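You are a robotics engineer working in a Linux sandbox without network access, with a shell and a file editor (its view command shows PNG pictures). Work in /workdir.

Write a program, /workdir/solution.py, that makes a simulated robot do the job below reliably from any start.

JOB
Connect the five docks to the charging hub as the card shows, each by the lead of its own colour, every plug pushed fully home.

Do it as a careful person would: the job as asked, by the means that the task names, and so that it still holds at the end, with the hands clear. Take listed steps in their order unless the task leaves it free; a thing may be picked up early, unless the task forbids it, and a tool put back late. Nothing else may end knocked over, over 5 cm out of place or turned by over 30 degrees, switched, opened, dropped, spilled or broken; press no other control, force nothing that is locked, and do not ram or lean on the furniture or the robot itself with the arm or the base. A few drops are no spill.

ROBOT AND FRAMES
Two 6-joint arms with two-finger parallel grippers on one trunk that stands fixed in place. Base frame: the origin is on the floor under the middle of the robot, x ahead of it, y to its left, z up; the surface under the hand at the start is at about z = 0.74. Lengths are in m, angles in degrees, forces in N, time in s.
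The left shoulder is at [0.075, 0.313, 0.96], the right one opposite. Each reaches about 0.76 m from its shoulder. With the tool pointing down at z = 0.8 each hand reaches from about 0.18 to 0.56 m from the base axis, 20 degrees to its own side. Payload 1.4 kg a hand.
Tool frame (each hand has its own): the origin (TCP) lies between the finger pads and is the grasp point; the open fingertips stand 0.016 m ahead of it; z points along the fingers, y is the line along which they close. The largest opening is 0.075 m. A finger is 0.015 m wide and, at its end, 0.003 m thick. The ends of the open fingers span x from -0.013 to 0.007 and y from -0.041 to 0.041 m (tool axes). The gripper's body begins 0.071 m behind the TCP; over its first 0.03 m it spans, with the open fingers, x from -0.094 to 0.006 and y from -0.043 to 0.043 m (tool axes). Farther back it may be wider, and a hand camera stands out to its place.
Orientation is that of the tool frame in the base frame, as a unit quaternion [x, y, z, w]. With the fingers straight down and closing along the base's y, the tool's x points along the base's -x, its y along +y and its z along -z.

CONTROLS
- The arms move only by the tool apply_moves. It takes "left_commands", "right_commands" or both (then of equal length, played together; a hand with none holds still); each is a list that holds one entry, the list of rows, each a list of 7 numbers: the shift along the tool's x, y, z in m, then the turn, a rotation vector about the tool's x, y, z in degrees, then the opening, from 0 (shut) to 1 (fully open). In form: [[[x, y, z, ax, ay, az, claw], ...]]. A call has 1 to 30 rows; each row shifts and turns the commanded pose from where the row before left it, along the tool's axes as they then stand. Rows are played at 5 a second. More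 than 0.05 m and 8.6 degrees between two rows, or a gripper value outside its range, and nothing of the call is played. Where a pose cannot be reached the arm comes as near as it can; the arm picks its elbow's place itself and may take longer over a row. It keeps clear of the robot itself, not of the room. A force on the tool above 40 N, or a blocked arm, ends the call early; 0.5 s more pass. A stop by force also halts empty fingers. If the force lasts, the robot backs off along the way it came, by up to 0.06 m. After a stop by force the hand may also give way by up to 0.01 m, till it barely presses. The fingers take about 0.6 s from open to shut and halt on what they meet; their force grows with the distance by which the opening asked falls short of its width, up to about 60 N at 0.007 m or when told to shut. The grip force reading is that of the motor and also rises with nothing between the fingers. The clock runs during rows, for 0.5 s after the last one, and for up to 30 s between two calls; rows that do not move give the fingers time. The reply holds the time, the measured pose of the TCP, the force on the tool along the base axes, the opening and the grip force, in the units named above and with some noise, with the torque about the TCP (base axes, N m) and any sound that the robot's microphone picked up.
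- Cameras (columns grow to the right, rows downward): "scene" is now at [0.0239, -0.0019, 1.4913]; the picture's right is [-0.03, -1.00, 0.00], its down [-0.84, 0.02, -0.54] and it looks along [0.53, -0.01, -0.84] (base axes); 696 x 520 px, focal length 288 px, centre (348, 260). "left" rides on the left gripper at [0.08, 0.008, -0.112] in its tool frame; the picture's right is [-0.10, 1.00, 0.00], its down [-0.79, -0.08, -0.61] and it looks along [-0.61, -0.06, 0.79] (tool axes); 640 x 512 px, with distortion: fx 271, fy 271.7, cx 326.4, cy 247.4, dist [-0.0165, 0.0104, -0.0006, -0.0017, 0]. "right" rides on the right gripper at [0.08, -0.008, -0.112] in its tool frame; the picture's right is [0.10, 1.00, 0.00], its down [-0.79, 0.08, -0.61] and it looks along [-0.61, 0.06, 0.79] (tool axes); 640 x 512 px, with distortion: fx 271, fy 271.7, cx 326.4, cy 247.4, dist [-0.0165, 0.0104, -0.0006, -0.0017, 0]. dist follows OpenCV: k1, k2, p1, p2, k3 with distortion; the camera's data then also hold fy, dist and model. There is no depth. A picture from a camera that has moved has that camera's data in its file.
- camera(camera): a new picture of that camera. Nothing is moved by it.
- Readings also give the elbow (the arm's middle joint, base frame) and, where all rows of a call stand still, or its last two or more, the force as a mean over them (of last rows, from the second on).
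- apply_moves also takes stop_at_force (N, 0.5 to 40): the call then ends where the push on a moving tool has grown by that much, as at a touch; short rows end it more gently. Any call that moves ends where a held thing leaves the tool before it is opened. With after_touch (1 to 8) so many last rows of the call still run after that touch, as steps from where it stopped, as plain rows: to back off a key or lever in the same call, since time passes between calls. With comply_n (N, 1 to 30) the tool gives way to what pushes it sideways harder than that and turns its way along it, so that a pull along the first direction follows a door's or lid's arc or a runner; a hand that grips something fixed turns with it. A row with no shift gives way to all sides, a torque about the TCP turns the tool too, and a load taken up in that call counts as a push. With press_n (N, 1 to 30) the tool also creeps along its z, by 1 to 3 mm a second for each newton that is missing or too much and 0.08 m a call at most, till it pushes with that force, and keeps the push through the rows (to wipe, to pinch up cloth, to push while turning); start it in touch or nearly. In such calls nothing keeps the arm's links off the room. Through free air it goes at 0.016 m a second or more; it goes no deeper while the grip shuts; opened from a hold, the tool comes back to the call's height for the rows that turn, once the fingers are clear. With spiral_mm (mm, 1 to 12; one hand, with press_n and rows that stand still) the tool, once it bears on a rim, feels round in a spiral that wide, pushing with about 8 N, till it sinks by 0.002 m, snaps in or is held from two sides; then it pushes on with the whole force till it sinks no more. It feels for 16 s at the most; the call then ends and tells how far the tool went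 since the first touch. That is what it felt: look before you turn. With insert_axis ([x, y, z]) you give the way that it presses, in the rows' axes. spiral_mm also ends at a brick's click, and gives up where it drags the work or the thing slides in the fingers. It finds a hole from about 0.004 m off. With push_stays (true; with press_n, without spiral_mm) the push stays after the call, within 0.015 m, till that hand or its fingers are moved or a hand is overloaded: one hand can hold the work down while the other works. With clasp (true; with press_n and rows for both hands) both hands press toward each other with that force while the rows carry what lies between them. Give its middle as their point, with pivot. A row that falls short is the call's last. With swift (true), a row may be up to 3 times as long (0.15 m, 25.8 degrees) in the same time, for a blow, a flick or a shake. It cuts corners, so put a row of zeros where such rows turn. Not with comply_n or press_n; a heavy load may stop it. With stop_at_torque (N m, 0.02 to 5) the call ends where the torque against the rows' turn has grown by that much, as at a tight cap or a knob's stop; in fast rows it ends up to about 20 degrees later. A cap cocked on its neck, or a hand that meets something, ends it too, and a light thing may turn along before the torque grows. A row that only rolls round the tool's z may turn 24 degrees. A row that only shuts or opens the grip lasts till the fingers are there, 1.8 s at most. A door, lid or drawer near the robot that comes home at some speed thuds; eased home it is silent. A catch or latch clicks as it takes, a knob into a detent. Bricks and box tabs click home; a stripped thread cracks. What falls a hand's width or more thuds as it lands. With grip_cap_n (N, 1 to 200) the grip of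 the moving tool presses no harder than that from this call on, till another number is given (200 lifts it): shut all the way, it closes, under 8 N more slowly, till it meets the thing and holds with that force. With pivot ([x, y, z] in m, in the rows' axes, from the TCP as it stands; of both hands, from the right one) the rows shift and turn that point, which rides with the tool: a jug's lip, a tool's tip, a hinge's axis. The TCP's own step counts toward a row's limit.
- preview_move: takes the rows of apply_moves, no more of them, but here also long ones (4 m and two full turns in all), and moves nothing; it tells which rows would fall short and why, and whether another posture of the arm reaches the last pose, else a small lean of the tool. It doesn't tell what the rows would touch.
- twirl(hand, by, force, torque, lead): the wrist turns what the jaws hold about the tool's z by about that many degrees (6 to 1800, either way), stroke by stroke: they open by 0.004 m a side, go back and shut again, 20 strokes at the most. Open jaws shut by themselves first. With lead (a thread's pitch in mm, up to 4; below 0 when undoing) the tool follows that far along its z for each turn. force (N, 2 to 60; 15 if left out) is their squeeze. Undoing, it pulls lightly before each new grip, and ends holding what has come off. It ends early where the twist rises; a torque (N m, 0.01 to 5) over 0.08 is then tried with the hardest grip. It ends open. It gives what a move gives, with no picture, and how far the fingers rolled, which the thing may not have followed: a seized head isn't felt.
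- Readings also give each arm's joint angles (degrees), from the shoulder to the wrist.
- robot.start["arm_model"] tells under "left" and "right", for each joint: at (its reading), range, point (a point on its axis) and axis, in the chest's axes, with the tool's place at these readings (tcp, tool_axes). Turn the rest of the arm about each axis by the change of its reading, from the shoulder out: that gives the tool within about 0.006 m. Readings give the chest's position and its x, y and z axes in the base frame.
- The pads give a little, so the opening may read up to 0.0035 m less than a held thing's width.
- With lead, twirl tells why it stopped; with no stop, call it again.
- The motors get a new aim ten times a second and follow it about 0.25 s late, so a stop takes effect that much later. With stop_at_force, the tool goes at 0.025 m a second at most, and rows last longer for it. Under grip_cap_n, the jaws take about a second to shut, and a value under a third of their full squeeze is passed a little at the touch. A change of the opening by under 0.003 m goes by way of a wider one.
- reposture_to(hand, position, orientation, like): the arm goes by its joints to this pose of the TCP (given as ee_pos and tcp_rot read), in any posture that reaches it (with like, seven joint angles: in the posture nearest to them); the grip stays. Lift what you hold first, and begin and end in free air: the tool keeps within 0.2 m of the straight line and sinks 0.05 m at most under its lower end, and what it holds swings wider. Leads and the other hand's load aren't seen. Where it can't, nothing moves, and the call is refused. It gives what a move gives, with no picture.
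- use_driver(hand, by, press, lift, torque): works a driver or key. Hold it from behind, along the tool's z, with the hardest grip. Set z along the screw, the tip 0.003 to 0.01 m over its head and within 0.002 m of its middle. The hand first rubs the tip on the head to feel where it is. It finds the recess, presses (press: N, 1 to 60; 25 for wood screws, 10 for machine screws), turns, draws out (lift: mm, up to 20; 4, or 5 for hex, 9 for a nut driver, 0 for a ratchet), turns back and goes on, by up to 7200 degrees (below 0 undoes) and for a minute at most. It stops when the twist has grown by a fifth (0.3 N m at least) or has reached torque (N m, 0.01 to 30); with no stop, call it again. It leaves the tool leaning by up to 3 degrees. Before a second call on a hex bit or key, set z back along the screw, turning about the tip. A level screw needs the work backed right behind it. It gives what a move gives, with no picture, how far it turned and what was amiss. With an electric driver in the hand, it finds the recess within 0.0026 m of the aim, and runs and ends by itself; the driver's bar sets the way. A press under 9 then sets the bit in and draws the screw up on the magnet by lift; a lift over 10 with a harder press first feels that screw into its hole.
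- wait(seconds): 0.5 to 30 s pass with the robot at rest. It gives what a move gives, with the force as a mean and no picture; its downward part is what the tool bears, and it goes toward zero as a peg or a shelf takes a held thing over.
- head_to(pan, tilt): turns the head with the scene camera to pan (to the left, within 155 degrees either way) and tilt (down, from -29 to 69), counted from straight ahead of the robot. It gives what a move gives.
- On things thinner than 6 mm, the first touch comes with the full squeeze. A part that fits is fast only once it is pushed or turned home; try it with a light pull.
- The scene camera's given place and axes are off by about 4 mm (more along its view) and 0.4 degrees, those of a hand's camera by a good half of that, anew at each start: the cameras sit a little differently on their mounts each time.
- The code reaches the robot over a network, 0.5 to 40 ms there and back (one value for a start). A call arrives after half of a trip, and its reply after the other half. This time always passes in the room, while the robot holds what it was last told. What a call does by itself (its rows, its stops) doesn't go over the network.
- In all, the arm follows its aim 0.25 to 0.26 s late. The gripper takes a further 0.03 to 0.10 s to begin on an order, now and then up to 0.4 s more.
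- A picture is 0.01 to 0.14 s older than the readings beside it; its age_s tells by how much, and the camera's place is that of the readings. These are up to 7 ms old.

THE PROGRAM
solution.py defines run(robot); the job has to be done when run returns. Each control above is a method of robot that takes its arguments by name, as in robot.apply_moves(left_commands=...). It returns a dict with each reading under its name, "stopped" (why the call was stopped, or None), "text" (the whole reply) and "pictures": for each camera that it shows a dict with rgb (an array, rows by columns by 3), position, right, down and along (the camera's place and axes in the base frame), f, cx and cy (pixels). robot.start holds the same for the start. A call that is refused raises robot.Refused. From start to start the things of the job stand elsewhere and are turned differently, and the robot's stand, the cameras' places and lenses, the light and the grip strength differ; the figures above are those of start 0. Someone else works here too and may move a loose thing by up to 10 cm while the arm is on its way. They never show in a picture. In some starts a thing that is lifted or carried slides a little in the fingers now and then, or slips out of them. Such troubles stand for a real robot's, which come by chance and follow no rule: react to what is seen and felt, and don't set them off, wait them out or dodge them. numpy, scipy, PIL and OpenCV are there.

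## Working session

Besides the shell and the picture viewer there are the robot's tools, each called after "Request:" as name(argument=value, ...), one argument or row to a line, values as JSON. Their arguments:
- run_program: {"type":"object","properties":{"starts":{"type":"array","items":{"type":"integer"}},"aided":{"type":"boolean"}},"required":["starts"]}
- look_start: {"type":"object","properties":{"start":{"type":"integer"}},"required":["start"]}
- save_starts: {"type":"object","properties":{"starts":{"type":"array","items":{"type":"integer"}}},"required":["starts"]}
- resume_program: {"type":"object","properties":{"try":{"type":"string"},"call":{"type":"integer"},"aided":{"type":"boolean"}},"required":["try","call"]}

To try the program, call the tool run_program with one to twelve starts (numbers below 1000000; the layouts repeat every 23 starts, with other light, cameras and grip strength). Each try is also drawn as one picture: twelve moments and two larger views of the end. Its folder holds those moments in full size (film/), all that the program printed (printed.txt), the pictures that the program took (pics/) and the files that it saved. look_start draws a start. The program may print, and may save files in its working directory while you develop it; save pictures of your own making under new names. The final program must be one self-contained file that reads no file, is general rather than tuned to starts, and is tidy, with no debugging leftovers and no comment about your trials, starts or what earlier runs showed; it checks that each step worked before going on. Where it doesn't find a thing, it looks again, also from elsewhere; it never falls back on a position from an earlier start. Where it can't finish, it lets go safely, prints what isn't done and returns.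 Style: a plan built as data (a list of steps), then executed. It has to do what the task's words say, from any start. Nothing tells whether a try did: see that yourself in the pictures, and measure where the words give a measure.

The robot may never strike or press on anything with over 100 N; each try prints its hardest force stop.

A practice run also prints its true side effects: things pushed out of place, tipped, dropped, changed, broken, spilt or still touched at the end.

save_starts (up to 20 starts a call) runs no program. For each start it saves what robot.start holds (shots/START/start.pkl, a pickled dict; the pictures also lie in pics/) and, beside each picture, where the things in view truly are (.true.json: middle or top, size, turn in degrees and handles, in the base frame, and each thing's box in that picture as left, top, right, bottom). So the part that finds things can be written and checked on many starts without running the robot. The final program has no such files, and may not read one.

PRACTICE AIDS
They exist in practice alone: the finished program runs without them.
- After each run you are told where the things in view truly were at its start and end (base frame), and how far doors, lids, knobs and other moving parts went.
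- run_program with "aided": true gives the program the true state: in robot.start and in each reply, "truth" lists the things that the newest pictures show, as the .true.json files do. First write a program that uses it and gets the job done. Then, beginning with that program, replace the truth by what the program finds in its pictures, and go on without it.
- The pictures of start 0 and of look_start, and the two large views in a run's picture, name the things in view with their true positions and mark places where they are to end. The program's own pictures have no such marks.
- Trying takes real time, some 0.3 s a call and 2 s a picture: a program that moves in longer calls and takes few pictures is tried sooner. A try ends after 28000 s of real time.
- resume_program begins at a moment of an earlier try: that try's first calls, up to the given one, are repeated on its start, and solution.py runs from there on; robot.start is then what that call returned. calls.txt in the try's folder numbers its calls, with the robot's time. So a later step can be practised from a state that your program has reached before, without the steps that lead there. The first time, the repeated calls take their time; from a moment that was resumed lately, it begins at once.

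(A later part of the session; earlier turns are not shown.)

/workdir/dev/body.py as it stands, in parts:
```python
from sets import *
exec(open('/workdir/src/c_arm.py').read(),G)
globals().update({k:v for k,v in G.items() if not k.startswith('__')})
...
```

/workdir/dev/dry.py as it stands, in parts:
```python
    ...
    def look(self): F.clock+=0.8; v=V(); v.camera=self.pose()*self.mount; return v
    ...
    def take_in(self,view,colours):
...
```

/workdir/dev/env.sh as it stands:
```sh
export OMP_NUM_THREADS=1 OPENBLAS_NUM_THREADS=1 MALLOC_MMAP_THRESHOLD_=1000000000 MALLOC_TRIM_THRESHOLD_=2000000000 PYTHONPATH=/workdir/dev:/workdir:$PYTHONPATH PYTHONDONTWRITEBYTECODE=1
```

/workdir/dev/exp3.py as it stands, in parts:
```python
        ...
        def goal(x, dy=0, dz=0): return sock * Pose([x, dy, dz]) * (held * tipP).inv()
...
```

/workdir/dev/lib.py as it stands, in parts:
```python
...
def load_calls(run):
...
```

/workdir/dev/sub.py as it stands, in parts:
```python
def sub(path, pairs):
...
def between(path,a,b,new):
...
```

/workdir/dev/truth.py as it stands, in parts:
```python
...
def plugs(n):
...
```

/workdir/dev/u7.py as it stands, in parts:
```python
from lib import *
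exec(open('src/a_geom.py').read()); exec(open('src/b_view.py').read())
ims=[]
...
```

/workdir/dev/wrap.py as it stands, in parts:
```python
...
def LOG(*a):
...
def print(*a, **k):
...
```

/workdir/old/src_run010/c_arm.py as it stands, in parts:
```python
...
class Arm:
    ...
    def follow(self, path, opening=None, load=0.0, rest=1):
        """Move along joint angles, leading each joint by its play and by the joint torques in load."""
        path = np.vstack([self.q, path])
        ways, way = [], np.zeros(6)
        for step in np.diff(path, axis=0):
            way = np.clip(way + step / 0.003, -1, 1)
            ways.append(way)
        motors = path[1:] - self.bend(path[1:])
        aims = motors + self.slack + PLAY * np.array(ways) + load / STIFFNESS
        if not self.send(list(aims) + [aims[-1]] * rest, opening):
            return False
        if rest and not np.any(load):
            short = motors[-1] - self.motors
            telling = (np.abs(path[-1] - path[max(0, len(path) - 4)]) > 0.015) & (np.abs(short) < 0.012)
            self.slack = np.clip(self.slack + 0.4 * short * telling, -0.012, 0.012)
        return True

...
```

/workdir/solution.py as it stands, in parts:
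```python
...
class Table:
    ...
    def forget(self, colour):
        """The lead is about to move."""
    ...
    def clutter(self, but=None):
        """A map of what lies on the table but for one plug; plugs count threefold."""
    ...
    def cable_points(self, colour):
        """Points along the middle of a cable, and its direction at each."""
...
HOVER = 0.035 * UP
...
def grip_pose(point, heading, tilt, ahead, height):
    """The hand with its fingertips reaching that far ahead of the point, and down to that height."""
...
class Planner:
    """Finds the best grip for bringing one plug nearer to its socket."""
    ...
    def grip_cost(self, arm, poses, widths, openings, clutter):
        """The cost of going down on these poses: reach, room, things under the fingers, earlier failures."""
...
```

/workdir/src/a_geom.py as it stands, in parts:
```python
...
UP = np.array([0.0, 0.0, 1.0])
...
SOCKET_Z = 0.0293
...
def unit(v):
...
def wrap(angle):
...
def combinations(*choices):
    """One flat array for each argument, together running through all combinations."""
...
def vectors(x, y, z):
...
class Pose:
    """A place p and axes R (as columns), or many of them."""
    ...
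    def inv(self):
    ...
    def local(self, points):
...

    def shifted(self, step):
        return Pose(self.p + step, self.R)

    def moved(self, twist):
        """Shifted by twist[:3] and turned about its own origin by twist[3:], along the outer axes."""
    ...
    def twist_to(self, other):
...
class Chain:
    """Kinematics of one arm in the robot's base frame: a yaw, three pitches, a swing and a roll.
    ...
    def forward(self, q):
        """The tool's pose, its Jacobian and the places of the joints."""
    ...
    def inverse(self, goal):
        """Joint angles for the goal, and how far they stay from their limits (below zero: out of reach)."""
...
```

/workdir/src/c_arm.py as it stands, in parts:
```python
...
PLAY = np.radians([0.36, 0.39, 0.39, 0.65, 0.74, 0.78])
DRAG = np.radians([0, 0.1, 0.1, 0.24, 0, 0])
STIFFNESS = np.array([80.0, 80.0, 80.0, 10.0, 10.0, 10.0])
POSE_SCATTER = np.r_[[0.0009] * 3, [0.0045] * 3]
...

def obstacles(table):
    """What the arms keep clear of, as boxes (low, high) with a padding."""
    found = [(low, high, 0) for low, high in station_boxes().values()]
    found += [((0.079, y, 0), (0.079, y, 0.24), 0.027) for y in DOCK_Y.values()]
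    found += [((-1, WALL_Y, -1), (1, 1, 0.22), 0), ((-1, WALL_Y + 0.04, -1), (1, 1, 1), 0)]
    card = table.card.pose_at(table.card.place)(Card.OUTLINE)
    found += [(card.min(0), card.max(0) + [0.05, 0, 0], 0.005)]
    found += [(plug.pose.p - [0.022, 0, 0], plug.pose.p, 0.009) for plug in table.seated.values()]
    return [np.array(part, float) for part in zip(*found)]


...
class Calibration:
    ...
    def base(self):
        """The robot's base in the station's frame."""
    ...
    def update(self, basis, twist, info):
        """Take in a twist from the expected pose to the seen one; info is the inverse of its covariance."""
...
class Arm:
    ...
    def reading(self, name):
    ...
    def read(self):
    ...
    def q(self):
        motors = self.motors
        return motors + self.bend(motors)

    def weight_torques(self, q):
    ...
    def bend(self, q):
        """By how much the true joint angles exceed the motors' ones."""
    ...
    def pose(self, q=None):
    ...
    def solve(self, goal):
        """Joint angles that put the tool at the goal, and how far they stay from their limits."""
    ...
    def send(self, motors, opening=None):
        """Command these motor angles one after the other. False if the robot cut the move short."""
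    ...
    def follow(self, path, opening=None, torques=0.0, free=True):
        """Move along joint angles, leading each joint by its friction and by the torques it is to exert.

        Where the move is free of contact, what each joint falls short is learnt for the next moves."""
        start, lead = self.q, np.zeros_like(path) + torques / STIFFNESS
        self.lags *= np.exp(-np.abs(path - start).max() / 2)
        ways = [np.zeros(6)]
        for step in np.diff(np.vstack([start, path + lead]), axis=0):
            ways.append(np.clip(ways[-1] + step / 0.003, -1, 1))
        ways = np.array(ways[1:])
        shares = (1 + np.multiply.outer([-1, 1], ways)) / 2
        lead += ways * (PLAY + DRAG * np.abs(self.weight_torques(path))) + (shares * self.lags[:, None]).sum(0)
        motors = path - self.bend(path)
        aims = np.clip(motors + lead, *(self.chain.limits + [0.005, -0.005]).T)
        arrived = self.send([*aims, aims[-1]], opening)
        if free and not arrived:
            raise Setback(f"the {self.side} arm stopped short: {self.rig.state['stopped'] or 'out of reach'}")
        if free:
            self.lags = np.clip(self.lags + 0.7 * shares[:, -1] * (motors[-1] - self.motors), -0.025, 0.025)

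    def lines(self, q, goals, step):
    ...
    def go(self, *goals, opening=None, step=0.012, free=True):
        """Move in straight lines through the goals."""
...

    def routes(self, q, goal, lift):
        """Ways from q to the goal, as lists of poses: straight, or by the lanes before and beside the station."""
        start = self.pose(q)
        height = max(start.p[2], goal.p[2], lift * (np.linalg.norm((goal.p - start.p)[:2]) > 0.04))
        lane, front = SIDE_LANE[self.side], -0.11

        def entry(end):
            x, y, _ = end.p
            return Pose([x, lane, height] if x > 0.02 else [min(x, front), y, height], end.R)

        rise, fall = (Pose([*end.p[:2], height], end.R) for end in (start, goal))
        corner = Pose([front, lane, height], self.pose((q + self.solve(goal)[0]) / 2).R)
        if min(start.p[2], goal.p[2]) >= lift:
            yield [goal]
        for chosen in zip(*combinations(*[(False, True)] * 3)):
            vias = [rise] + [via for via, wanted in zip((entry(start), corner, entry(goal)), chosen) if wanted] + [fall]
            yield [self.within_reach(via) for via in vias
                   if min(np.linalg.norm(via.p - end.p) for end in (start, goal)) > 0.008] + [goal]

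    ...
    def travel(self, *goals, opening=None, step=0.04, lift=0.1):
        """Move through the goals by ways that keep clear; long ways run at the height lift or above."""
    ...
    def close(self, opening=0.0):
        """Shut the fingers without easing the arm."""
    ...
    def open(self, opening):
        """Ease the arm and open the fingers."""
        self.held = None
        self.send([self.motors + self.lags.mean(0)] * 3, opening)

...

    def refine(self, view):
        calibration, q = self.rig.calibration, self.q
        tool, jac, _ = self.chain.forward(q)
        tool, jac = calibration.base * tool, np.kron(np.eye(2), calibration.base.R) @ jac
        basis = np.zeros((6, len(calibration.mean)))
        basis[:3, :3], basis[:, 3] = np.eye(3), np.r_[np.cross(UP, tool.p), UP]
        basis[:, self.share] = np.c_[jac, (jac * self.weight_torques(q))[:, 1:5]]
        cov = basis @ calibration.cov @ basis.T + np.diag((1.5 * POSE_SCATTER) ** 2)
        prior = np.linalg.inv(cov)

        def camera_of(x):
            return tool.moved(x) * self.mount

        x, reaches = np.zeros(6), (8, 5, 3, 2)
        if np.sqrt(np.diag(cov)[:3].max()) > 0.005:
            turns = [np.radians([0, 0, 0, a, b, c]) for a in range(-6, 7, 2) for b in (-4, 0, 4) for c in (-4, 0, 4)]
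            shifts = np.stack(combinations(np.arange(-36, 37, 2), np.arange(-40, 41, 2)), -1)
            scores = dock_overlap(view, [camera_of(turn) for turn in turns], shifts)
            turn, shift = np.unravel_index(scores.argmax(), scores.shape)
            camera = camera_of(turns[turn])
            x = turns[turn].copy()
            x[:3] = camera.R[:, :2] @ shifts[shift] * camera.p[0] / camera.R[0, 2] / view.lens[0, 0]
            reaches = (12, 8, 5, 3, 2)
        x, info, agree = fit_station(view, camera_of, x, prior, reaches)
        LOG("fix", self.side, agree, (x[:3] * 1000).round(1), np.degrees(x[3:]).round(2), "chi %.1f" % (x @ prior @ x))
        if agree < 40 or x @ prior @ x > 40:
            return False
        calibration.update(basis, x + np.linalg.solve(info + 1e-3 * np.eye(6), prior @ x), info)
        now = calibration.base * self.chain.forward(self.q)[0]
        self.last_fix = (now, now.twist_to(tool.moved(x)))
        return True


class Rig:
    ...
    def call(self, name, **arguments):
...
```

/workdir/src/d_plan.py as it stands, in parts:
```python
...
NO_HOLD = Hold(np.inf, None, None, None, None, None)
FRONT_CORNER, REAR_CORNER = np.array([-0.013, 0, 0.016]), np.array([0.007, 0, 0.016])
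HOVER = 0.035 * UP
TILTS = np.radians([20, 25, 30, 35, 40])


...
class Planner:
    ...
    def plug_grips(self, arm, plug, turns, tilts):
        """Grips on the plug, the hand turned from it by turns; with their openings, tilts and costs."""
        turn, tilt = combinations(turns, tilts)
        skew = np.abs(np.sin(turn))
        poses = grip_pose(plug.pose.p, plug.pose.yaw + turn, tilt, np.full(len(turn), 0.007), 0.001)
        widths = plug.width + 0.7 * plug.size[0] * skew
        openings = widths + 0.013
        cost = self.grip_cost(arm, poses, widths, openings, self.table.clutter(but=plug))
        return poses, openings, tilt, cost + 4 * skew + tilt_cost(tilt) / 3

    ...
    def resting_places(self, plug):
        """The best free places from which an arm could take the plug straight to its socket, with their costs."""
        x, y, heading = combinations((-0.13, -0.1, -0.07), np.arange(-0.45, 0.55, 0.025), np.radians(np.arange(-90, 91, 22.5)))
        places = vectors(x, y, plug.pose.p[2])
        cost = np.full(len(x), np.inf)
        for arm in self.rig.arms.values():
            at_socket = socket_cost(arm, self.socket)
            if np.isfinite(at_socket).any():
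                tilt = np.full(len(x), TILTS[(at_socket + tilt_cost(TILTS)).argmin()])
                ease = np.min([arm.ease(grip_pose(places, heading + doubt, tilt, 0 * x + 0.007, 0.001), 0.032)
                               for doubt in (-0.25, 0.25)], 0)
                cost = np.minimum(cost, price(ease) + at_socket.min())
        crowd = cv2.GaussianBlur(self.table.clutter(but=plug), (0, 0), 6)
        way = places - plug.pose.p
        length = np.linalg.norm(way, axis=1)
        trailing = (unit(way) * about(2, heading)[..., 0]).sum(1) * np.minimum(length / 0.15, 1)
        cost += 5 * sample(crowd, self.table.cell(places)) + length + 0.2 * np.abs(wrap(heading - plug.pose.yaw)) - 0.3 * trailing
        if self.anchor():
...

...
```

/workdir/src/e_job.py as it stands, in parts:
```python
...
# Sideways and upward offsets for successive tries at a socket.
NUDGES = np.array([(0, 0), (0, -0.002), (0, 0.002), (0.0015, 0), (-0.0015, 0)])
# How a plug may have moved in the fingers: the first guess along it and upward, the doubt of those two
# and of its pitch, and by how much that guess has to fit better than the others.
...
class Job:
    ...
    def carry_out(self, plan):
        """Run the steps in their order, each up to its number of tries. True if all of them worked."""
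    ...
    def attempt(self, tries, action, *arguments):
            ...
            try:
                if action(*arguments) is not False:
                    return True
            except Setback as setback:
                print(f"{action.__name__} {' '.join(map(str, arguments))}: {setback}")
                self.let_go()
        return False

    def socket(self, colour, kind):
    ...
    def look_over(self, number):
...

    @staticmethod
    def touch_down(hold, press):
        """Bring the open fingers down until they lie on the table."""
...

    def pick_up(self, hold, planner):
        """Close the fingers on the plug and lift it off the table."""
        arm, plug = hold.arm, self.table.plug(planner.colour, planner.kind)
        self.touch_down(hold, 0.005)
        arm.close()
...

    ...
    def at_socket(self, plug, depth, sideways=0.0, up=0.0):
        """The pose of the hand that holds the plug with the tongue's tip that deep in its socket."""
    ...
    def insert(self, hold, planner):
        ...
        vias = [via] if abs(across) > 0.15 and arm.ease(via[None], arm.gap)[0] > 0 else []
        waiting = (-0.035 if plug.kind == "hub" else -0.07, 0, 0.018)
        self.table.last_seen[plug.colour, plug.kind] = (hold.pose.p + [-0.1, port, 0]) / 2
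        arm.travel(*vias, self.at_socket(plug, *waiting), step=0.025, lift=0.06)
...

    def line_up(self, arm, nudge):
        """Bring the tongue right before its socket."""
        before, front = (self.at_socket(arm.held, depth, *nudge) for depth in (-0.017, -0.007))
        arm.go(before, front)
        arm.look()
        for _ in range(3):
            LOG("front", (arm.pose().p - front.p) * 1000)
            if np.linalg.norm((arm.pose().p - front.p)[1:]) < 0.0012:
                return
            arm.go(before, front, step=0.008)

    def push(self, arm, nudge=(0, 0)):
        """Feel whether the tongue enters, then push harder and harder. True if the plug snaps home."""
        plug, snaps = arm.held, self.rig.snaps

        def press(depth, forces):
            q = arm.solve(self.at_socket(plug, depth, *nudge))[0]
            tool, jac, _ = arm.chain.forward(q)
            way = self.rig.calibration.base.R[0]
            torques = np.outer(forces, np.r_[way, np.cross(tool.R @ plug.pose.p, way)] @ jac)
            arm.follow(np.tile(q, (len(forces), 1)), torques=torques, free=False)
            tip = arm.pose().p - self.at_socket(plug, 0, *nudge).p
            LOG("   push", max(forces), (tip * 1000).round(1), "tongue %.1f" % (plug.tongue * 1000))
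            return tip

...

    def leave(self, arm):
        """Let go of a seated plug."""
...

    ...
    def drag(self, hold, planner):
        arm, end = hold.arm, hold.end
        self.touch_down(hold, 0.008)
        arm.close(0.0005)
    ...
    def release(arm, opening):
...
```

View /workdir/dev/v.png

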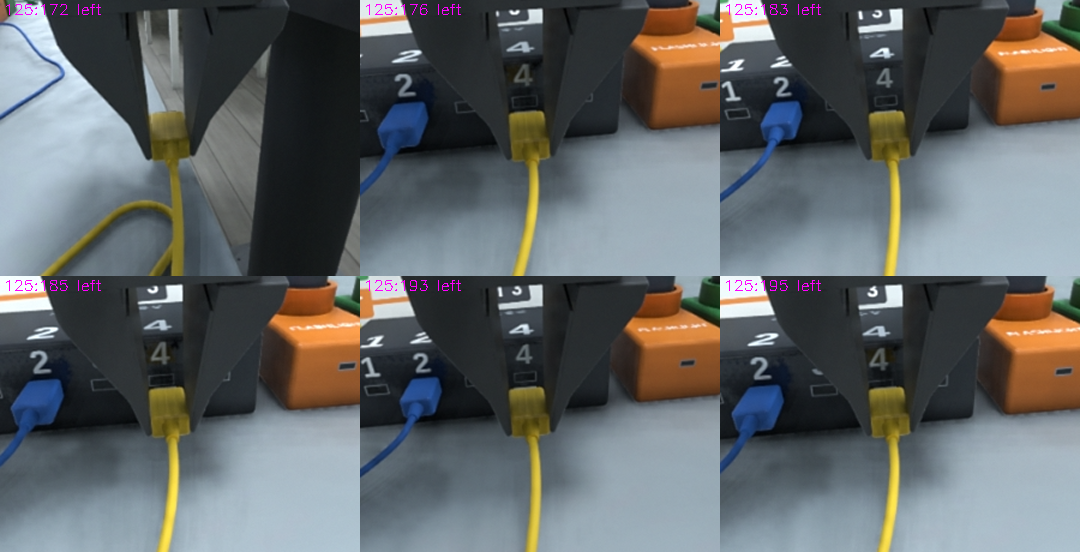

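```bash
cd /workdir && . dev/env.sh && cat dev/sub.py && cat > /tmp/e1.py <<'E'
from sub import *
sub('src/c_arm.py',[
('''STIFFNESS = ''','''BACKLASH = np.radians([0.15, 0.08, 0.01, 0.02, 0.03, 0.05])
STIFFNESS = '''),
('''        return motors + self.bend(motors)
''','''        pull = self.chain.inverse(self.aim)[0] - motors
        return motors + self.bend(motors) - BACKLASH * np.clip(pull / 0.005, -1, 1)
'''),
('''        start, lead = self.q, np.zeros_like(path) + torques / STIFFNESS
''','''        start, before = self.q, self.motors
'''),
('''np.diff(np.vstack([start, path + lead]), axis=0)''','''np.diff(np.vstack([start, path]), axis=0)'''),
('''        lead += ways * (PLAY + DRAG * np.abs(self.weight_torques(path))) + (shares * self.lags[:, None]).sum(0)
        motors = path - self.bend(path)
        aims = np.clip(motors + lead, *(self.chain.limits + [0.005, -0.005]).T)
''','''        lead = ways * (PLAY + DRAG * np.abs(self.weight_torques(path))) + (shares * self.lags[:, None]).sum(0)
        motors = path - self.bend(path) + ways * BACKLASH
        aims = np.clip(motors + lead + torques / STIFFNESS, *(self.chain.limits + [0.005, -0.005]).T)
'''),
('''            self.lags = np.clip(self.lags + 0.7 * shares[:, -1] * (motors[-1] - self.motors), -0.025, 0.025)
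''','''            short = motors[-1] - self.motors
            telling = (short * ways[-1] > 0) | (np.abs(self.motors - before) > 0.002)
            self.lags = np.clip(self.lags + 0.6 * shares[:, -1] * short * telling, -0.025, 0.025)
'''),
('''    def routes(self''','''    def close_in(self, goal, offset, tolerance):
        """Go from near goal + offset to the goal; while it is missed sideways, take a new run-up with every joint."""
        self.go(goal)
        for _ in range(3):
            LOG("   close", ((self.pose().p - goal.p) * 1000).round(1))
            if np.linalg.norm(np.cross(self.pose().p - goal.p, unit(offset))) < tolerance:
                return
            q = self.solve(goal)[0]
            run = q - self.solve(goal.shifted(offset))[0]
            run = np.copysign(np.maximum(np.abs(run), 0.007), run)
            self.follow(np.array([q - run]))
            self.follow(np.array([q - 0.3 * run, q]))
        LOG("   close!", ((self.pose().p - goal.p) * 1000).round(1))

    def touch_down(self, goal):
        """Lower the fingers at the goal until they lie on the table; returns how high they then seem to be."""
        self.close_in(goal.shifted(0.005 * UP), 0.015 * UP, 0.003)
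        for depth in np.arange(0.008, 0.035, 0.006):
            self.go(goal.shifted(-depth * UP), free=False)
            LOG("   down", depth, ((self.pose().p - goal.p) * 1000).round(1))
            if self.pose().p[2] > goal.p[2] - depth + 0.0045:
                break
        height = self.pose()(REAR_CORNER)[2]
        if height < -0.003:
            self.take_fix(self.pose().shifted(-height * UP), np.diag(np.r_[UP, 0, 0, 0]) / 0.001 ** 2)
        return height

    def routes(self'''),
('''        self.send([self.motors + self.lags.mean(0)] * 3, opening)''','''        self.send([self.motors + self.lags.mean(0)] * 3, opening)'''),
])
between('src/c_arm.py','    def refine(self, view):','        x, reaches = np.zeros(6)','''    def expected(self):
        """The tool's pose by the calibration alone, and how it changes with each of that one's unknowns."""
        calibration, q = self.rig.calibration, self.q
        tool, jac, _ = self.chain.forward(q)
        tool, jac = calibration.base * tool, np.kron(np.eye(2), calibration.base.R) @ jac
        basis = np.zeros((6, len(calibration.mean)))
        basis[:3, :3], basis[:, 3] = np.eye(3), np.r_[np.cross(UP, tool.p), UP]
        basis[:, self.share] = np.c_[jac, (jac * self.weight_torques(q))[:, 1:5]]
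        return tool, basis

    def take_fix(self, pose, info, pulled=0.0):
        """Learn that the tool is at this pose; 'pulled' is the twist by which a prior has held it back."""
        tool, basis = self.expected()
        self.rig.calibration.update(basis, tool.twist_to(pose) + pulled, info)
        now = self.expected()[0]
        self.last_fix = (now, now.twist_to(pose))

    def refine(self, view):
        tool, basis = self.expected()
        cov = basis @ self.rig.calibration.cov @ basis.T + np.diag((1.5 * POSE_SCATTER) ** 2)
        prior = np.linalg.inv(cov)

        def camera_of(x):
            return tool.moved(x) * self.mount

''')
between('src/c_arm.py','        calibration.update(basis, x +','        return True\n\n\nclass Rig','''        self.take_fix(tool.moved(x), info, np.linalg.solve(info + 1e-3 * np.eye(6), prior @ x))
''')
sub('src/c_arm.py',[('''

def obstacles(table):''','''FRONT_CORNER, REAR_CORNER = np.array([-0.013, 0, 0.016]), np.array([0.007, 0, 0.016])


def obstacles(table):''')])
sub('src/d_plan.py',[('''FRONT_CORNER, REAR_CORNER = np.array([-0.013, 0, 0.016]), np.array([0.007, 0, 0.016])
''',''),("np.full(len(turn), 0.007)","np.full(len(turn), 0.006)"),("0 * x + 0.007","0 * x + 0.006")])
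between('src/e_job.py','    @staticmethod\n    def touch_down','    def pick_up','')
sub('src/e_job.py',[('self.touch_down(hold, 0.005)','arm.touch_down(hold.pose)'),('self.touch_down(hold, 0.008)','arm.touch_down(hold.pose)')])
E
python /tmp/e1.py; grep -n "def refine" -A32 src/c_arm.py; grep -n "def pick_up" -B6 src/e_job.py
```

```text
def sub(path, pairs):
    path='/workdir/'+path; s=open(path).read()
    for a,b in pairs:
        assert s.count(a)==1,(path,a,s.count(a))
        s=s.replace(a,b)
    open(path,'w').write(s)
def between(path,a,b,new):
    path='/workdir/'+path; s=open(path).read(); i=s.index(a); j=s.index(b,i) if b else len(s)
    open(path,'w').write(s[:i]+new+s[j:])
364:    def refine(self, view):
365-        tool, basis = self.expected()
366-        cov = basis @ self.rig.calibration.cov @ basis.T + np.diag((1.5 * POSE_SCATTER) ** 2)
367-        prior = np.linalg.inv(cov)
368-
369-        def camera_of(x):
370-            return tool.moved(x) * self.mount
371-
372-        x, reaches = np.zeros(6), (8, 5, 3, 2)
373-        if np.sqrt(np.diag(cov)[:3].max()) > 0.005:
374-            turns = [np.radians([0, 0, 0, a, b, c]) for a in range(-6, 7, 2) for b in (-4, 0, 4) for c in (-4, 0, 4)]
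375-            shifts = np.stack(combinations(np.arange(-36, 37, 2), np.arange(-40, 41, 2)), -1)
376-            scores = dock_overlap(view, [camera_of(turn) for turn in turns], shifts)
377-            turn, shift = np.unravel_index(scores.argmax(), scores.shape)
378-            camera = camera_of(turns[turn])
379-            x = turns[turn].copy()
380-            x[:3] = camera.R[:, :2] @ shifts[shift] * camera.p[0] / camera.R[0, 2] / view.lens[0, 0]
381-            reaches = (12, 8, 5, 3, 2)
382-        x, info, agree = fit_station(view, camera_of, x, prior, reaches)
383-        LOG("fix", self.side, agree, (x[:3] * 1000).round(1), np.degrees(x[3:]).round(2), "chi %.1f" % (x @ prior @ x))
384-        if agree < 40 or x @ prior @ x > 40:
385-            return False
386-        self.take_fix(tool.moved(x), info, np.linalg.solve(info + 1e-3 * np.eye(6), prior @ x))
387-        return True
388-
389-
390-class Rig:
391-    """The robot with its latest readings, and how many plugs it has heard snap in and pop out."""
392-
393-    def __init__(self, robot):
394-        self.robot, self.state, self.snaps, self.pops = robot, robot.start, 0, 0
395-        self.calibration = self.table = self.active = None
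396-        self.arms = {side: Arm(self, side) for side in ("left", "right")}
150-                continue
151-            hold = planner.choose(0.3 + 0.6 * turn)
152-            if hold.arm is arm and np.linalg.norm(hover.twist_to(hold.pose.shifted(HOVER)) * Chain.SCALE) < 0.035:
153-                return hold
154-        raise Setback("no grip on it was found")
155-
156:    def pick_up(self, hold, planner):
```

```bash
cd /workdir && . dev/env.sh && cat > /tmp/e2.py <<'E'
from sub import *
sub('src/c_arm.py',[
('''        """Go from near goal + offset to the goal; while it is missed sideways, take a new run-up with every joint."""
        self.go(goal)
''','''        """Go by way of goal + offset to the goal; while it is missed sideways, take a new run-up with every joint."""
        self.go(goal.shifted(offset), goal)
'''),
('''    def touch_down(self, goal):
        """Lower the fingers at the goal until they lie on the table; returns how high they then seem to be."""
''','''    def touch_down(self, goal, opening):
        """Lower the open fingers at the goal until they lie on the table."""
        self.opening = opening
'''),
('''        return height

''','''
'''),
])
s=open('/workdir/src/e_job.py').read().replace('arm.touch_down(hold.pose)','arm.touch_down(hold.pose, hold.opening)'); open('/workdir/src/e_job.py','w').write(s)
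between('src/e_job.py','    def line_up(self','    def leave(self','''    def line_up(self, arm, nudge):
        """Bring the tongue right before its socket."""
        arm.go(self.at_socket(arm.held, -0.016, *nudge))
        arm.look()
        arm.close_in(self.at_socket(arm.held, -0.006, *nudge), np.array([-0.01, 0, 0]), 0.0012)

    def push(self, arm, nudge=(0, 0)):
        """Put the tongue in and push, harder each time as long as it stays there. True if the plug snaps home."""
        plug, snaps = arm.held, self.rig.snaps
        mouth, way = self.at_socket(plug, 0, *nudge), self.rig.calibration.base.R[0]
        for force in (16, 21, 26):
            first = max(0.002, (arm.pose().p - mouth.p)[0])
            depths = first + (plug.tongue - first) * PUSH[:, 0]
            q = arm.solve(mouth.shifted(vectors(depths, 0, 0)))[0]
            tool, jac, _ = arm.chain.forward(q[-1])
            torques = np.r_[way, np.cross(tool.R @ plug.pose.p, way)] @ jac
            arm.follow(q, torques=force * PUSH[:, 1:] * torques, free=False)
            tip = arm.pose().p - mouth.p
            LOG("   push", force, (tip * 1000).round(1), "tongue %.1f" % (plug.tongue * 1000))
            if self.rig.snaps > snaps or tip[0] < plug.tongue - 0.0085 or np.linalg.norm(tip[1:]) > 0.005:
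                break
        return self.rig.snaps > snaps

''')
sub('src/e_job.py',[
('''# How a plug may have''','''# The course of a push: the share of the tongue's length that is aimed at, and the share of the force.
PUSH = np.array([(0, 0), (0, 0), (0, 0.05), (0.2, 0.15), (0.4, 0.3), (0.6, 0.5), (0.8, 0.75), (1, 1), (1, 1), (1, 1),
                 (1, 0.6), (0.8, 0.25), (0.6, 0)])
# How a plug may have'''),
('''        waiting = (-0.035 if plug.kind == "hub" else -0.07, 0, 0.018)
''','''        # There it waits where the camera sees it against the hub or the table, not against its own colour.
        sight = unit(plug.pose.local(arm.mount.p))
        waiting = (-0.035, 0, 0.018) if plug.kind == "hub" else (-0.07, 0, min(0.018, -0.09 * sight[2] / sight[0] - SOCKET_Z))
'''),
('(0, -0.002), (0, 0.002), (0.0015, 0), (-0.0015, 0)]','(0, -0.0015), (0, 0.0015), (0.0015, -0.0005), (-0.0015, -0.003)]'),
])
sub('src/a_geom.py',[('''    def shifted(self, step):
        return Pose(self.p + step, self.R)''','''    def shifted(self, step):
        place = self.p + step
        return Pose(place, np.broadcast_to(self.R, place.shape + (3,)))''')])
E
python /tmp/e2.py; cat > dev/exp5.py <<'E'

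def _exp(robot):
    job = Job(robot)
    job.carry_out([(1, job.park, "left"), (1, job.park, "right"), (2, job.find_scene), (2, job.calibrate, "left"), (2, job.look_over, 0), (2, job.look_over, 1)])
    arm = job.rig.arms["left"]; table = job.table
    def snap(tag):
        job.rig.call("camera", camera="left"); LOG("PIC", tag, "gap %.2f" % (arm.gap * 1000), "grip %.0f" % arm.reading("grasp_force"), "h %.1f" % (arm.pose()(REAR_CORNER)[2] * 1000))
    def pick(colour, tilt, turns, near=None):
        points, headings = table.cable_points(colour)
        free = np.ones(len(points), bool)
        for o in table.plugs[colour]: free &= np.linalg.norm(points - o.pose.p, axis=1) > 0.04
        i, turn = combinations(np.nonzero(free)[0], np.radians(np.r_[turns, np.array(turns) + 180]))
        keep = np.abs(wrap(headings[i] + turn)) < 1.8; i, turn = i[keep], turn[keep]
        t = np.full(len(i), np.radians(tilt))
        poses = grip_pose(points[i], headings[i] + turn, t, 0.02 * np.cos(t) - 0.001, 0.001)
        pl = Planner(job.rig, colour, "hub", Pose())
        w = np.full(len(i), 0.006)
        cost = pl.grip_cost(arm, poses, w, w + 0.014, table.clutter())
        if near is not None: cost += 30 * np.linalg.norm(near.twist_to(poses) * Chain.SCALE, axis=1)
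        if not np.isfinite(cost).any(): return None
        b = cost.argmin(); LOG("pick", colour, tilt, np.degrees(turn[b]), points[i[b]], np.degrees(wrap(headings[i[b]] + turn[b])), cost[b])
        return poses[b]
    for colour, tilt, turns, mode in VARIANTS:
      try:
        pose = pick(colour, tilt, turns)
        if pose is None: LOG("none", colour, tilt); continue
        arm.travel(pose.shifted(HOVER), opening=0.02, lift=0.07)
        table.take_in(arm.look(), [colour])
        pose = pick(colour, tilt, turns, pose)
        if pose is None: continue
        arm.touch_down(pose, 0.02)
        snap("down")
        if mode == "cap":
            job.rig.call("apply_moves", left_commands=[[[0, 0, 0, 0, 0, 0, 0.0]] * 7], grip_cap_n=12); arm.opening = 0
        else:
            arm.close(mode)
        snap("shut %s %s %s %s" % (colour, tilt, turns, mode))
        p = arm.pose()
        arm.go(p.shifted([0, 0, 0.012]), p.shifted([-0.025, 0, 0.02]), free=False)
        snap("lifted")
        arm.go(p.shifted([-0.01, 0, 0.006]), free=False)
        if mode == "cap": job.rig.call("apply_moves", left_commands=[[[0, 0, 0, 0, 0, 0, 0.2]] * 2], grip_cap_n=200)
        job.release(arm, 0.016)
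        table.forget(colour)
        job.look_over(1 if colour == "red" else 0)
      except Setback as e: LOG("setback", e)

VARIANTS = [("red", 42, [-10, 10], 0.0), ("red", 42, [-10, 10], 0.002), ("red", 42, [-10, 10], "cap"), ("red", 42, [-45, 45], 0.0), ("red", 42, [-45, 45], 0.002),
            ("red", 50, [-10, 10], 0.002), ("blue", 30, [0], 0.0), ("blue", 30, [0], 0.002), ("blue", 10, [0], 0.0), ("blue", 10, [0], 0.002)]
run = _exp
E
cat src/*.py dev/exp5.py dev/wrap.py > solution.py; python -c "import solution"; rm -f log.txt views.pkl; cat dev/dry.py | head -40
```

```text
# kinematic stand-in: perfect motion, truth instead of pictures
from lib import *
import truth, sys, time, traceback
def dry(n,verbose=False):
    G={}; exec(''.join(open(f).read() for f in sorted(glob.glob('/workdir/src/*.py'))),G); g=type('g',(),G)
    Pose,rot,about,Rotation=G['Pose'],G['rot'],G['about'],G['Rotation']
    log=[]
    def LOG(*a):
        if verbose: print('[%.0f]'%F.clock,*a)
        if a[0]=='HOLD': log.append(a[1][0]+a[2][0]+':'+a[3][0]+a[4][0].upper()+a[5][5:])
    G['LOG']=LOG; G['print']=lambda *a:(('<<'+' '.join(a)+'>>') in log or log.append('<<'+' '.join(a)+'>>'),verbose and print(*a))
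    o=truth.origin(n); P=truth.plugs(n)
    for c in G['COLOURS']:
        s=1 if c in('blue','red','yellow') else -1
        if (c,'hub') not in P: P[c,'hub']=((P[c,'dock'][0]-[0.085,0,0],P[c,'dock'][1]) if (c,'dock') in P else (np.array([0.15,0.38*s,0.006]),-1.57*s))
        if (c,'dock') not in P: P[c,'dock']=(P[c,'hub'][0]+[0.085,0,0],P[c,'hub'][1])
    W={k:Pose([*p[:2],0.0058],about(2,y)) for k,(p,y) in P.items()}
    class Fake:
        class Refused(Exception): pass
        def __init__(s):
            s.start=pickle.load(open(f'/workdir/shots/{n}/start.pkl','rb')); s.state=dict(s.start); s.clock=0; s.hold=None; s.rows=0; s.calls=0; s.pinch=None
            s.ch={k:G['Chain'](s.start['arm_model'][k],Pose(s.start['chest position'],np.array(s.start['chest axes']).T)) for k in('left','right')}
        def apply_moves(s,**kw):
            st=s.state=dict(s.state); st['stopped']=None; st['text']=''
            for k in('left','right'):
                if k+'_commands' not in kw: continue
                arm=job.rig.arms[k]
                for r in kw[k+'_commands'][0]:
                    assert np.linalg.norm(r[:3])<=0.05 and np.linalg.norm(r[3:6])<=8.6
                s.clock+=0.5+0.2*len(kw[k+'_commands'][0]); s.calls+=1; assert s.clock<1000
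                T=getattr(arm,'want',None); 
                if T is None: T=arm.aim
                st[k+'_ee_pos']=list(T.p); st[k+'_tcp_rot']=list(Rotation.from_matrix(T.R).as_quat())
                job.rig.state=st; gap=r[6]*0.075
                if job.table:
                    tool=arm.pose()
                    if gap<0.001 and s.hold is None and tool.p[2]<0.05:
                        for key,w in W.items():
                            if np.linalg.norm(w.p-tool([0,0,0.012]))<0.015: s.hold=(k,key,tool.inv()*w)
                        if s.hold is None and gap>0: 
```

```bash
cd /workdir && . dev/env.sh && python - <<'E'
from lib import *
for s in (125,117):
    st,_=load_calls(sorted(glob.glob('runs/*_start%d'%s))[-1]); print(st['left_ee_pos'],st['right_ee_pos'])
E
sed -i 's/^run = _exp$/_full = run\ndef run(robot):\n    (_exp if any(np.linalg.norm(np.array(robot.start["right_ee_pos"]) - p) < 0.002 for p in _WHO) else _full)(robot)/' dev/exp5.py
```

```text
[0.2522, 0.4754, 0.9735] [0.2728, -0.4495, 1.0036]
[0.2657, 0.4546, 0.9736] [0.3137, -0.1097, 0.9778]
```

```bash
cd /workdir && . dev/env.sh && echo '_WHO = [[0.2728, -0.4495, 1.0036], [0.3137, -0.1097, 0.9778]]' >> dev/exp5.py && sed -i 's/^_CAP = .*/_CAP = 330/' dev/wrap.py && cat src/*.py dev/exp5.py dev/wrap.py > solution.py && python -c "import solution" && rm -f log.txt views.pkl
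```

```text
(no output)
```

Request:
run_program(
  starts=[125,117,122,127,92,99],
  aided=true,
)

```text
start 125: the program ran to its end; ended at 223 s after 141 calls; force stops 0; side effects: none; picture: runs/012_start125/film.png
truly, at the start (base frame, m): blue charging lead middle [0.434, 0.321, 0.744]; blue hub plug middle [0.363, 0.21, 0.746], turned -174.0 degrees; blue dock plug middle [0.446, 0.22, 0.746], turned -174.0 degrees; red charging lead middle [0.699, 0.454, 0.742]; red hub plug middle [0.642, 0.357, 0.746], turned 172.0 degrees; red dock plug middle [0.726, 0.346, 0.746], turned 172.0 degrees; yellow charging lead middle [0.38, 0.403, 0.742]; yellow hub plug middle [0.357, 0.293, 0.746], turned -170.0 degrees; yellow dock plug middle [0.44, 0.308, 0.746], turned -170.0 degrees; green charging lead middle [0.483, -0.504, 0.742]; green hub plug middle [0.39, -0.441, 0.746], turned 34.0 degrees; green dock plug middle [0.46, -0.394, 0.746], turned 34.0 degrees; orange charging lead middle [0.601, -0.487, 0.742]; orange hub plug middle [0.522, -0.408, 0.746], turned 23.0 degrees; orange dock plug middle [0.599, -0.376, 0.746], turned 23.0 degrees; cordless wine opener middle [0.559, -0.292, 0.875], turned -90.0 degrees
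truly, at the end (base frame, m): blue charging lead middle [0.421, 0.32, 0.747]; blue hub plug middle [0.323, 0.214, 0.747], turned 175.0 degrees; blue dock plug middle [0.447, 0.219, 0.746], turned -165.0 degrees; red charging lead middle [0.669, 0.442, 0.742]; red hub plug middle [0.638, 0.332, 0.746], turned -166.0 degrees; red dock plug middle [0.726, 0.346, 0.746], turned 174.0 degrees; yellow charging lead middle [0.377, 0.405, 0.742]; yellow hub plug middle [0.356, 0.299, 0.746], turned -166.0 degrees; yellow dock plug middle [0.428, 0.306, 0.746], turned -174.0 degrees; green charging lead middle [0.483, -0.504, 0.742]; green hub plug middle [0.39, -0.441, 0.746], turned 34.0 degrees; green dock plug middle [0.46, -0.394, 0.746], turned 34.0 degrees; orange charging lead middle [0.601, -0.487, 0.742]; orange hub plug middle [0.522, -0.408, 0.746], turned 23.0 degrees; orange dock plug middle [0.599, -0.376, 0.746], turned 23.0 degrees; cordless salt mill middle [0.559, 0.232, 0.862], turned -90.0 degrees

start 117: the program ran to its end; ended at 240 s after 151 calls; force stops 0; side effects: none; picture: runs/012_start117/film.png
truly, at the start (base frame, m): blue charging lead middle [0.551, 0.352, 0.742]; blue hub plug middle [0.506, 0.249, 0.746], turned 178.0 degrees; blue dock plug middle [0.59, 0.248, 0.746], turned 178.0 degrees; red charging lead middle [0.754, 0.26, 0.742]; red hub plug middle [0.704, 0.16, 0.746], turned 176.0 degrees; yellow charging lead middle [0.415, 0.387, 0.742]; yellow hub plug middle [0.385, 0.279, 0.746], turned -174.0 degrees; yellow dock plug middle [0.468, 0.289, 0.746], turned -174.0 degrees; green charging lead middle [0.461, -0.502, 0.742]; green hub plug middle [0.385, -0.418, 0.746], turned 20.0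 degrees; green dock plug middle [0.464, -0.39, 0.746], turned 20.0 degrees; orange charging lead middle [0.662, -0.578, 0.742]; orange hub plug middle [0.583, -0.498, 0.746], turned 23.0 degrees; orange dock plug middle [0.661, -0.467, 0.746], turned 23.0 degrees; cordless flashlight middle [0.609, -0.262, 0.854], turned -90.0 degrees; cordless milk whisk middle [0.609, 0.022, 0.872], turned -90.0 degrees
truly, at the end (base frame, m): blue charging lead middle [0.432, 0.31, 0.746]; blue hub plug middle [0.379, 0.202, 0.746], turned -149.0 degrees; blue dock plug middle [0.579, 0.249, 0.746], turned -141.0 degrees; red charging lead middle [0.714, 0.286, 0.742]; red dock plug middle [0.788, 0.155, 0.746], turned 176.0 degrees; yellow charging lead middle [0.415, 0.387, 0.742]; yellow hub plug middle [0.385, 0.279, 0.746], turned -174.0 degrees; yellow dock plug middle [0.468, 0.289, 0.746], turned -174.0 degrees; green charging lead middle [0.461, -0.502, 0.742]; green hub plug middle [0.385, -0.418, 0.746], turned 20.0 degrees; green dock plug middle [0.464, -0.39, 0.746], turned 20.0 degrees; orange charging lead middle [0.662, -0.578, 0.742]; orange hub plug middle [0.583, -0.498, 0.746], turned 23.0 degrees; orange dock plug middle [0.661, -0.467, 0.746], turned 23.0 degrees; cordless salt mill middle [0.609, 0.182, 0.862], turned -90.0 degrees; cordless pepper mill middle [0.609, 0.102, 0.862], turned -90.0 degrees

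start 122: the program ran to its end; ended at 330 s after 163 calls; force stops 0; side effects: orange charge lead a is still touched; picture: runs/012_start122/film.png
truly, at the start (base frame, m): blue charging lead middle [0.429, 0.458, 0.742]; blue hub plug middle [0.447, 0.347, 0.746], turned -149.0 degrees; blue dock plug middle [0.518, 0.391, 0.746], turned -149.0 degrees; red charging lead middle [0.616, 0.41, 0.742]; red hub plug middle [0.56, 0.313, 0.746], turned 172.0 degrees; red dock plug middle [0.643, 0.303, 0.746], turned 172.0 degrees; yellow charging lead middle [0.327, 0.327, 0.742]; yellow hub plug middle [0.313, 0.215, 0.746], turned -165.0 degrees; yellow dock plug middle [0.394, 0.237, 0.746], turned -165.0 degrees; green charging lead middle [0.412, -0.435, 0.743]; green hub plug middle [0.343, -0.315, 0.746], turned 24.0 degrees; green dock plug middle [0.42, -0.281, 0.746], turned 24.0 degrees; orange charging lead middle [0.511, -0.494, 0.742]; orange hub plug middle [0.461, -0.393, 0.746], turned 4.0 degrees; orange dock plug middle [0.545, -0.388, 0.746], turned 5.0 degrees; cordless flashlight middle [0.559, -0.212, 0.854], turned -90.0 degrees
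truly, at the end (base frame, m): blue charging lead middle [0.387, 0.096, 0.75]; blue hub plug middle [0.47, -0.038, 0.77], turned -90.0 degrees; blue dock plug middle [0.469, 0.232, 0.77], turned -90.0 degrees; red charging lead middle [0.357, 0.107, 0.751]; red hub plug middle [0.47, -0.006, 0.77], turned -90.0 degrees; red dock plug middle [0.469, 0.152, 0.77], turned -90.0 degrees; yellow charging lead middle [0.366, -0.018, 0.748]; yellow hub plug middle [0.47, -0.102, 0.77], turned -90.0 degrees; yellow dock plug middle [0.471, 0.072, 0.77], turned -90.0 degrees; green charging lead middle [0.319, -0.223, 0.74]; green hub plug middle [0.47, -0.135, 0.77], turned -88.0 degrees; green dock plug middle [0.471, -0.292, 0.77], turned -90.0 degrees; orange charging lead middle [0.509, -0.494, 0.742]; orange hub plug middle [0.456, -0.394, 0.746], turned -3.0 degrees; orange dock plug middle [0.545, -0.388, 0.746], turned 5.0 degrees; cordless wine opener middle [0.559, -0.292, 0.875], turned -90.0 degrees
CAPPED

start 127: the program ran to its end; ended at 331 s after 179 calls; force stops 0; side effects: red charge lead b is still touched; picture: runs/012_start127/film.png
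truly, at the start (base frame, m): blue charging lead middle [0.505, 0.371, 0.743]; blue hub plug middle [0.454, 0.272, 0.746], turned 174.0 degrees; blue dock plug middle [0.538, 0.265, 0.746], turned 176.0 degrees; red charging lead middle [0.552, 0.376, 0.742]; red hub plug middle [0.5, 0.277, 0.746], turned 174.0 degrees; red dock plug middle [0.583, 0.27, 0.746], turned 174.0 degrees; yellow charging lead middle [0.361, 0.286, 0.742]; yellow hub plug middle [0.345, 0.175, 0.746], turned -166.0 degrees; yellow dock plug middle [0.427, 0.195, 0.746], turned -166.0 degrees; green charging lead middle [0.377, -0.509, 0.742]; green hub plug middle [0.372, -0.397, 0.746], turned -20.0 degrees; green dock plug middle [0.451, -0.425, 0.746], turned -20.0 degrees; orange charging lead middle [0.587, -0.533, 0.742]; orange hub plug middle [0.553, -0.426, 0.746], turned -4.0 degrees; orange dock plug middle [0.636, -0.433, 0.746], turned -4.0 degrees; cordless flashlight middle [0.559, -0.262, 0.854], turned -90.0 degrees
truly, at the end (base frame, m): blue charging lead middle [0.361, 0.064, 0.749]; blue hub plug middle [0.47, -0.088, 0.77], turned -90.0 degrees; blue dock plug middle [0.469, 0.182, 0.77], turned -90.0 degrees; red charging lead middle [0.354, 0.044, 0.751]; red hub plug middle [0.47, -0.056, 0.77], turned -90.0 degrees; red dock plug middle [0.449, 0.103, 0.77], turned -90.0 degrees; yellow charging lead middle [0.366, -0.067, 0.748]; yellow hub plug middle [0.47, -0.152, 0.77], turned -91.0 degrees; yellow dock plug middle [0.471, 0.022, 0.77], turned -90.0 degrees; green charging lead middle [0.377, -0.509, 0.742]; green hub plug middle [0.372, -0.397, 0.746], turned -20.0 degrees; green dock plug middle [0.451, -0.425, 0.746], turned -20.0 degrees;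 orange charging lead middle [0.587, -0.533, 0.742]; orange hub plug middle [0.553, -0.426, 0.746], turned -4.0 degrees; orange dock plug middle [0.636, -0.433, 0.746], turned -4.0 degrees; cordless pepper mill middle [0.559, 0.102, 0.862], turned -90.0 degrees
CAPPED

start 92: the program ran to its end; ended at 334 s after 165 calls; force stops 0; side effects: red charge lead is still touched; picture: runs/012_start92/film.png
truly, at the start (base frame, m): blue charging lead middle [0.569, 0.474, 0.742]; blue hub plug middle [0.534, 0.368, 0.746], turned -176.0 degrees; blue dock plug middle [0.618, 0.374, 0.746], turned -176.0 degrees; red charging lead middle [0.706, 0.411, 0.742]; red hub plug middle [0.686, 0.301, 0.746], turned -168.0 degrees; red dock plug middle [0.768, 0.32, 0.746], turned -168.0 degrees; yellow charging lead middle [0.383, 0.367, 0.742]; yellow hub plug middle [0.337, 0.265, 0.746], turned 178.0 degrees; yellow dock plug middle [0.421, 0.261, 0.746], turned 178.0 degrees; green charging lead middle [0.426, -0.399, 0.742]; green hub plug middle [0.343, -0.323, 0.746], turned 25.0 degrees; green dock plug middle [0.419, -0.287, 0.746], turned 25.0 degrees; orange charging lead middle [0.597, -0.426, 0.742]; orange hub plug middle [0.536, -0.332, 0.746], turned 11.0 degrees; orange dock plug middle [0.618, -0.316, 0.746], turned 11.0 degrees; cordless salt mill middle [0.559, 0.282, 0.862], turned -90.0 degrees
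truly, at the end (base frame, m): blue charging lead middle [0.366, 0.163, 0.75]; blue hub plug middle [0.47, 0.012, 0.77], turned -91.0 degrees; blue dock plug middle [0.469, 0.282, 0.77], turned -92.0 degrees; red charging lead middle [0.355, 0.357, 0.886]; red hub plug middle [0.381, 0.363, 0.843], turned 3.0 degrees; red dock plug middle [0.466, 0.388, 0.753], turned -6.0 degrees; yellow charging lead middle [0.364, 0.036, 0.748]; yellow hub plug middle [0.47, -0.052, 0.77], turned -90.0 degrees; yellow dock plug middle [0.471, 0.122, 0.77], turned -90.0 degrees; green charging lead middle [0.426, -0.399, 0.742]; green hub plug middle [0.343, -0.323, 0.746], turned 25.0 degrees; green dock plug middle [0.419, -0.287, 0.746], turned 25.0 degrees; orange charging lead middle [0.597, -0.426, 0.742]; orange hub plug middle [0.536, -0.332, 0.746], turned 11.0 degrees; orange dock plug middle [0.618, -0.316, 0.746], turned 11.0 degrees; cordless salt mill middle [0.559, 0.282, 0.862], turned -90.0 degrees
CAPPED

start 99: the program ran to its end; ended at 232 s after 138 calls; force stops 0; side effects: blue charge lead is still touched; picture: runs/012_start99/film.png
truly, at the start (base frame, m): blue charging lead middle [0.429, 0.458, 0.742]; blue hub plug middle [0.447, 0.347, 0.746], turned -149.0 degrees; blue dock plug middle [0.518, 0.391, 0.746], turned -149.0 degrees; red charging lead middle [0.616, 0.41, 0.742]; red hub plug middle [0.56, 0.313, 0.746], turned 172.0 degrees; red dock plug middle [0.643, 0.303, 0.746], turned 172.0 degrees; yellow charging lead middle [0.327, 0.327, 0.742]; yellow hub plug middle [0.313, 0.216, 0.746], turned -165.0 degrees; yellow dock plug middle [0.394, 0.237, 0.746], turned -165.0 degrees; green charging lead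 middle [0.413, -0.435, 0.743]; green hub plug middle [0.343, -0.315, 0.746], turned 24.0 degrees; green dock plug middle [0.42, -0.281, 0.746], turned 24.0 degrees; orange charging lead middle [0.511, -0.494, 0.742]; orange hub plug middle [0.461, -0.393, 0.746], turned 5.0 degrees; orange dock plug middle [0.545, -0.388, 0.746], turned 5.0 degrees; cordless flashlight middle [0.559, -0.212, 0.854], turned -90.0 degrees
truly, at the end (base frame, m): blue charging lead middle [0.384, 0.383, 0.803]; blue hub plug middle [0.384, 0.28, 0.84], turned -70.0 degrees; blue dock plug middle [0.517, 0.389, 0.746], turned -125.0 degrees; red charging lead middle [0.598, 0.42, 0.742]; red hub plug middle [0.551, 0.322, 0.746], turned -166.0 degrees; red dock plug middle [0.643, 0.304, 0.746], turned 173.0 degrees; yellow charging lead middle [0.323, 0.325, 0.742]; yellow hub plug middle [0.313, 0.216, 0.746], turned -165.0 degrees; yellow dock plug middle [0.394, 0.236, 0.746], turned -161.0 degrees; green charging lead middle [0.413, -0.435, 0.743]; green hub plug middle [0.343, -0.315, 0.746], turned 24.0 degrees; green dock plug middle [0.42, -0.281, 0.746], turned 24.0 degrees; orange charging lead middle [0.511, -0.494, 0.742]; orange hub plug middle [0.461, -0.393, 0.746], turned 5.0 degrees; orange dock plug middle [0.545, -0.388, 0.746], turned 5.0 degrees; cordless salt mill middle [0.559, 0.232, 0.862], turned -90.0 degrees
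```

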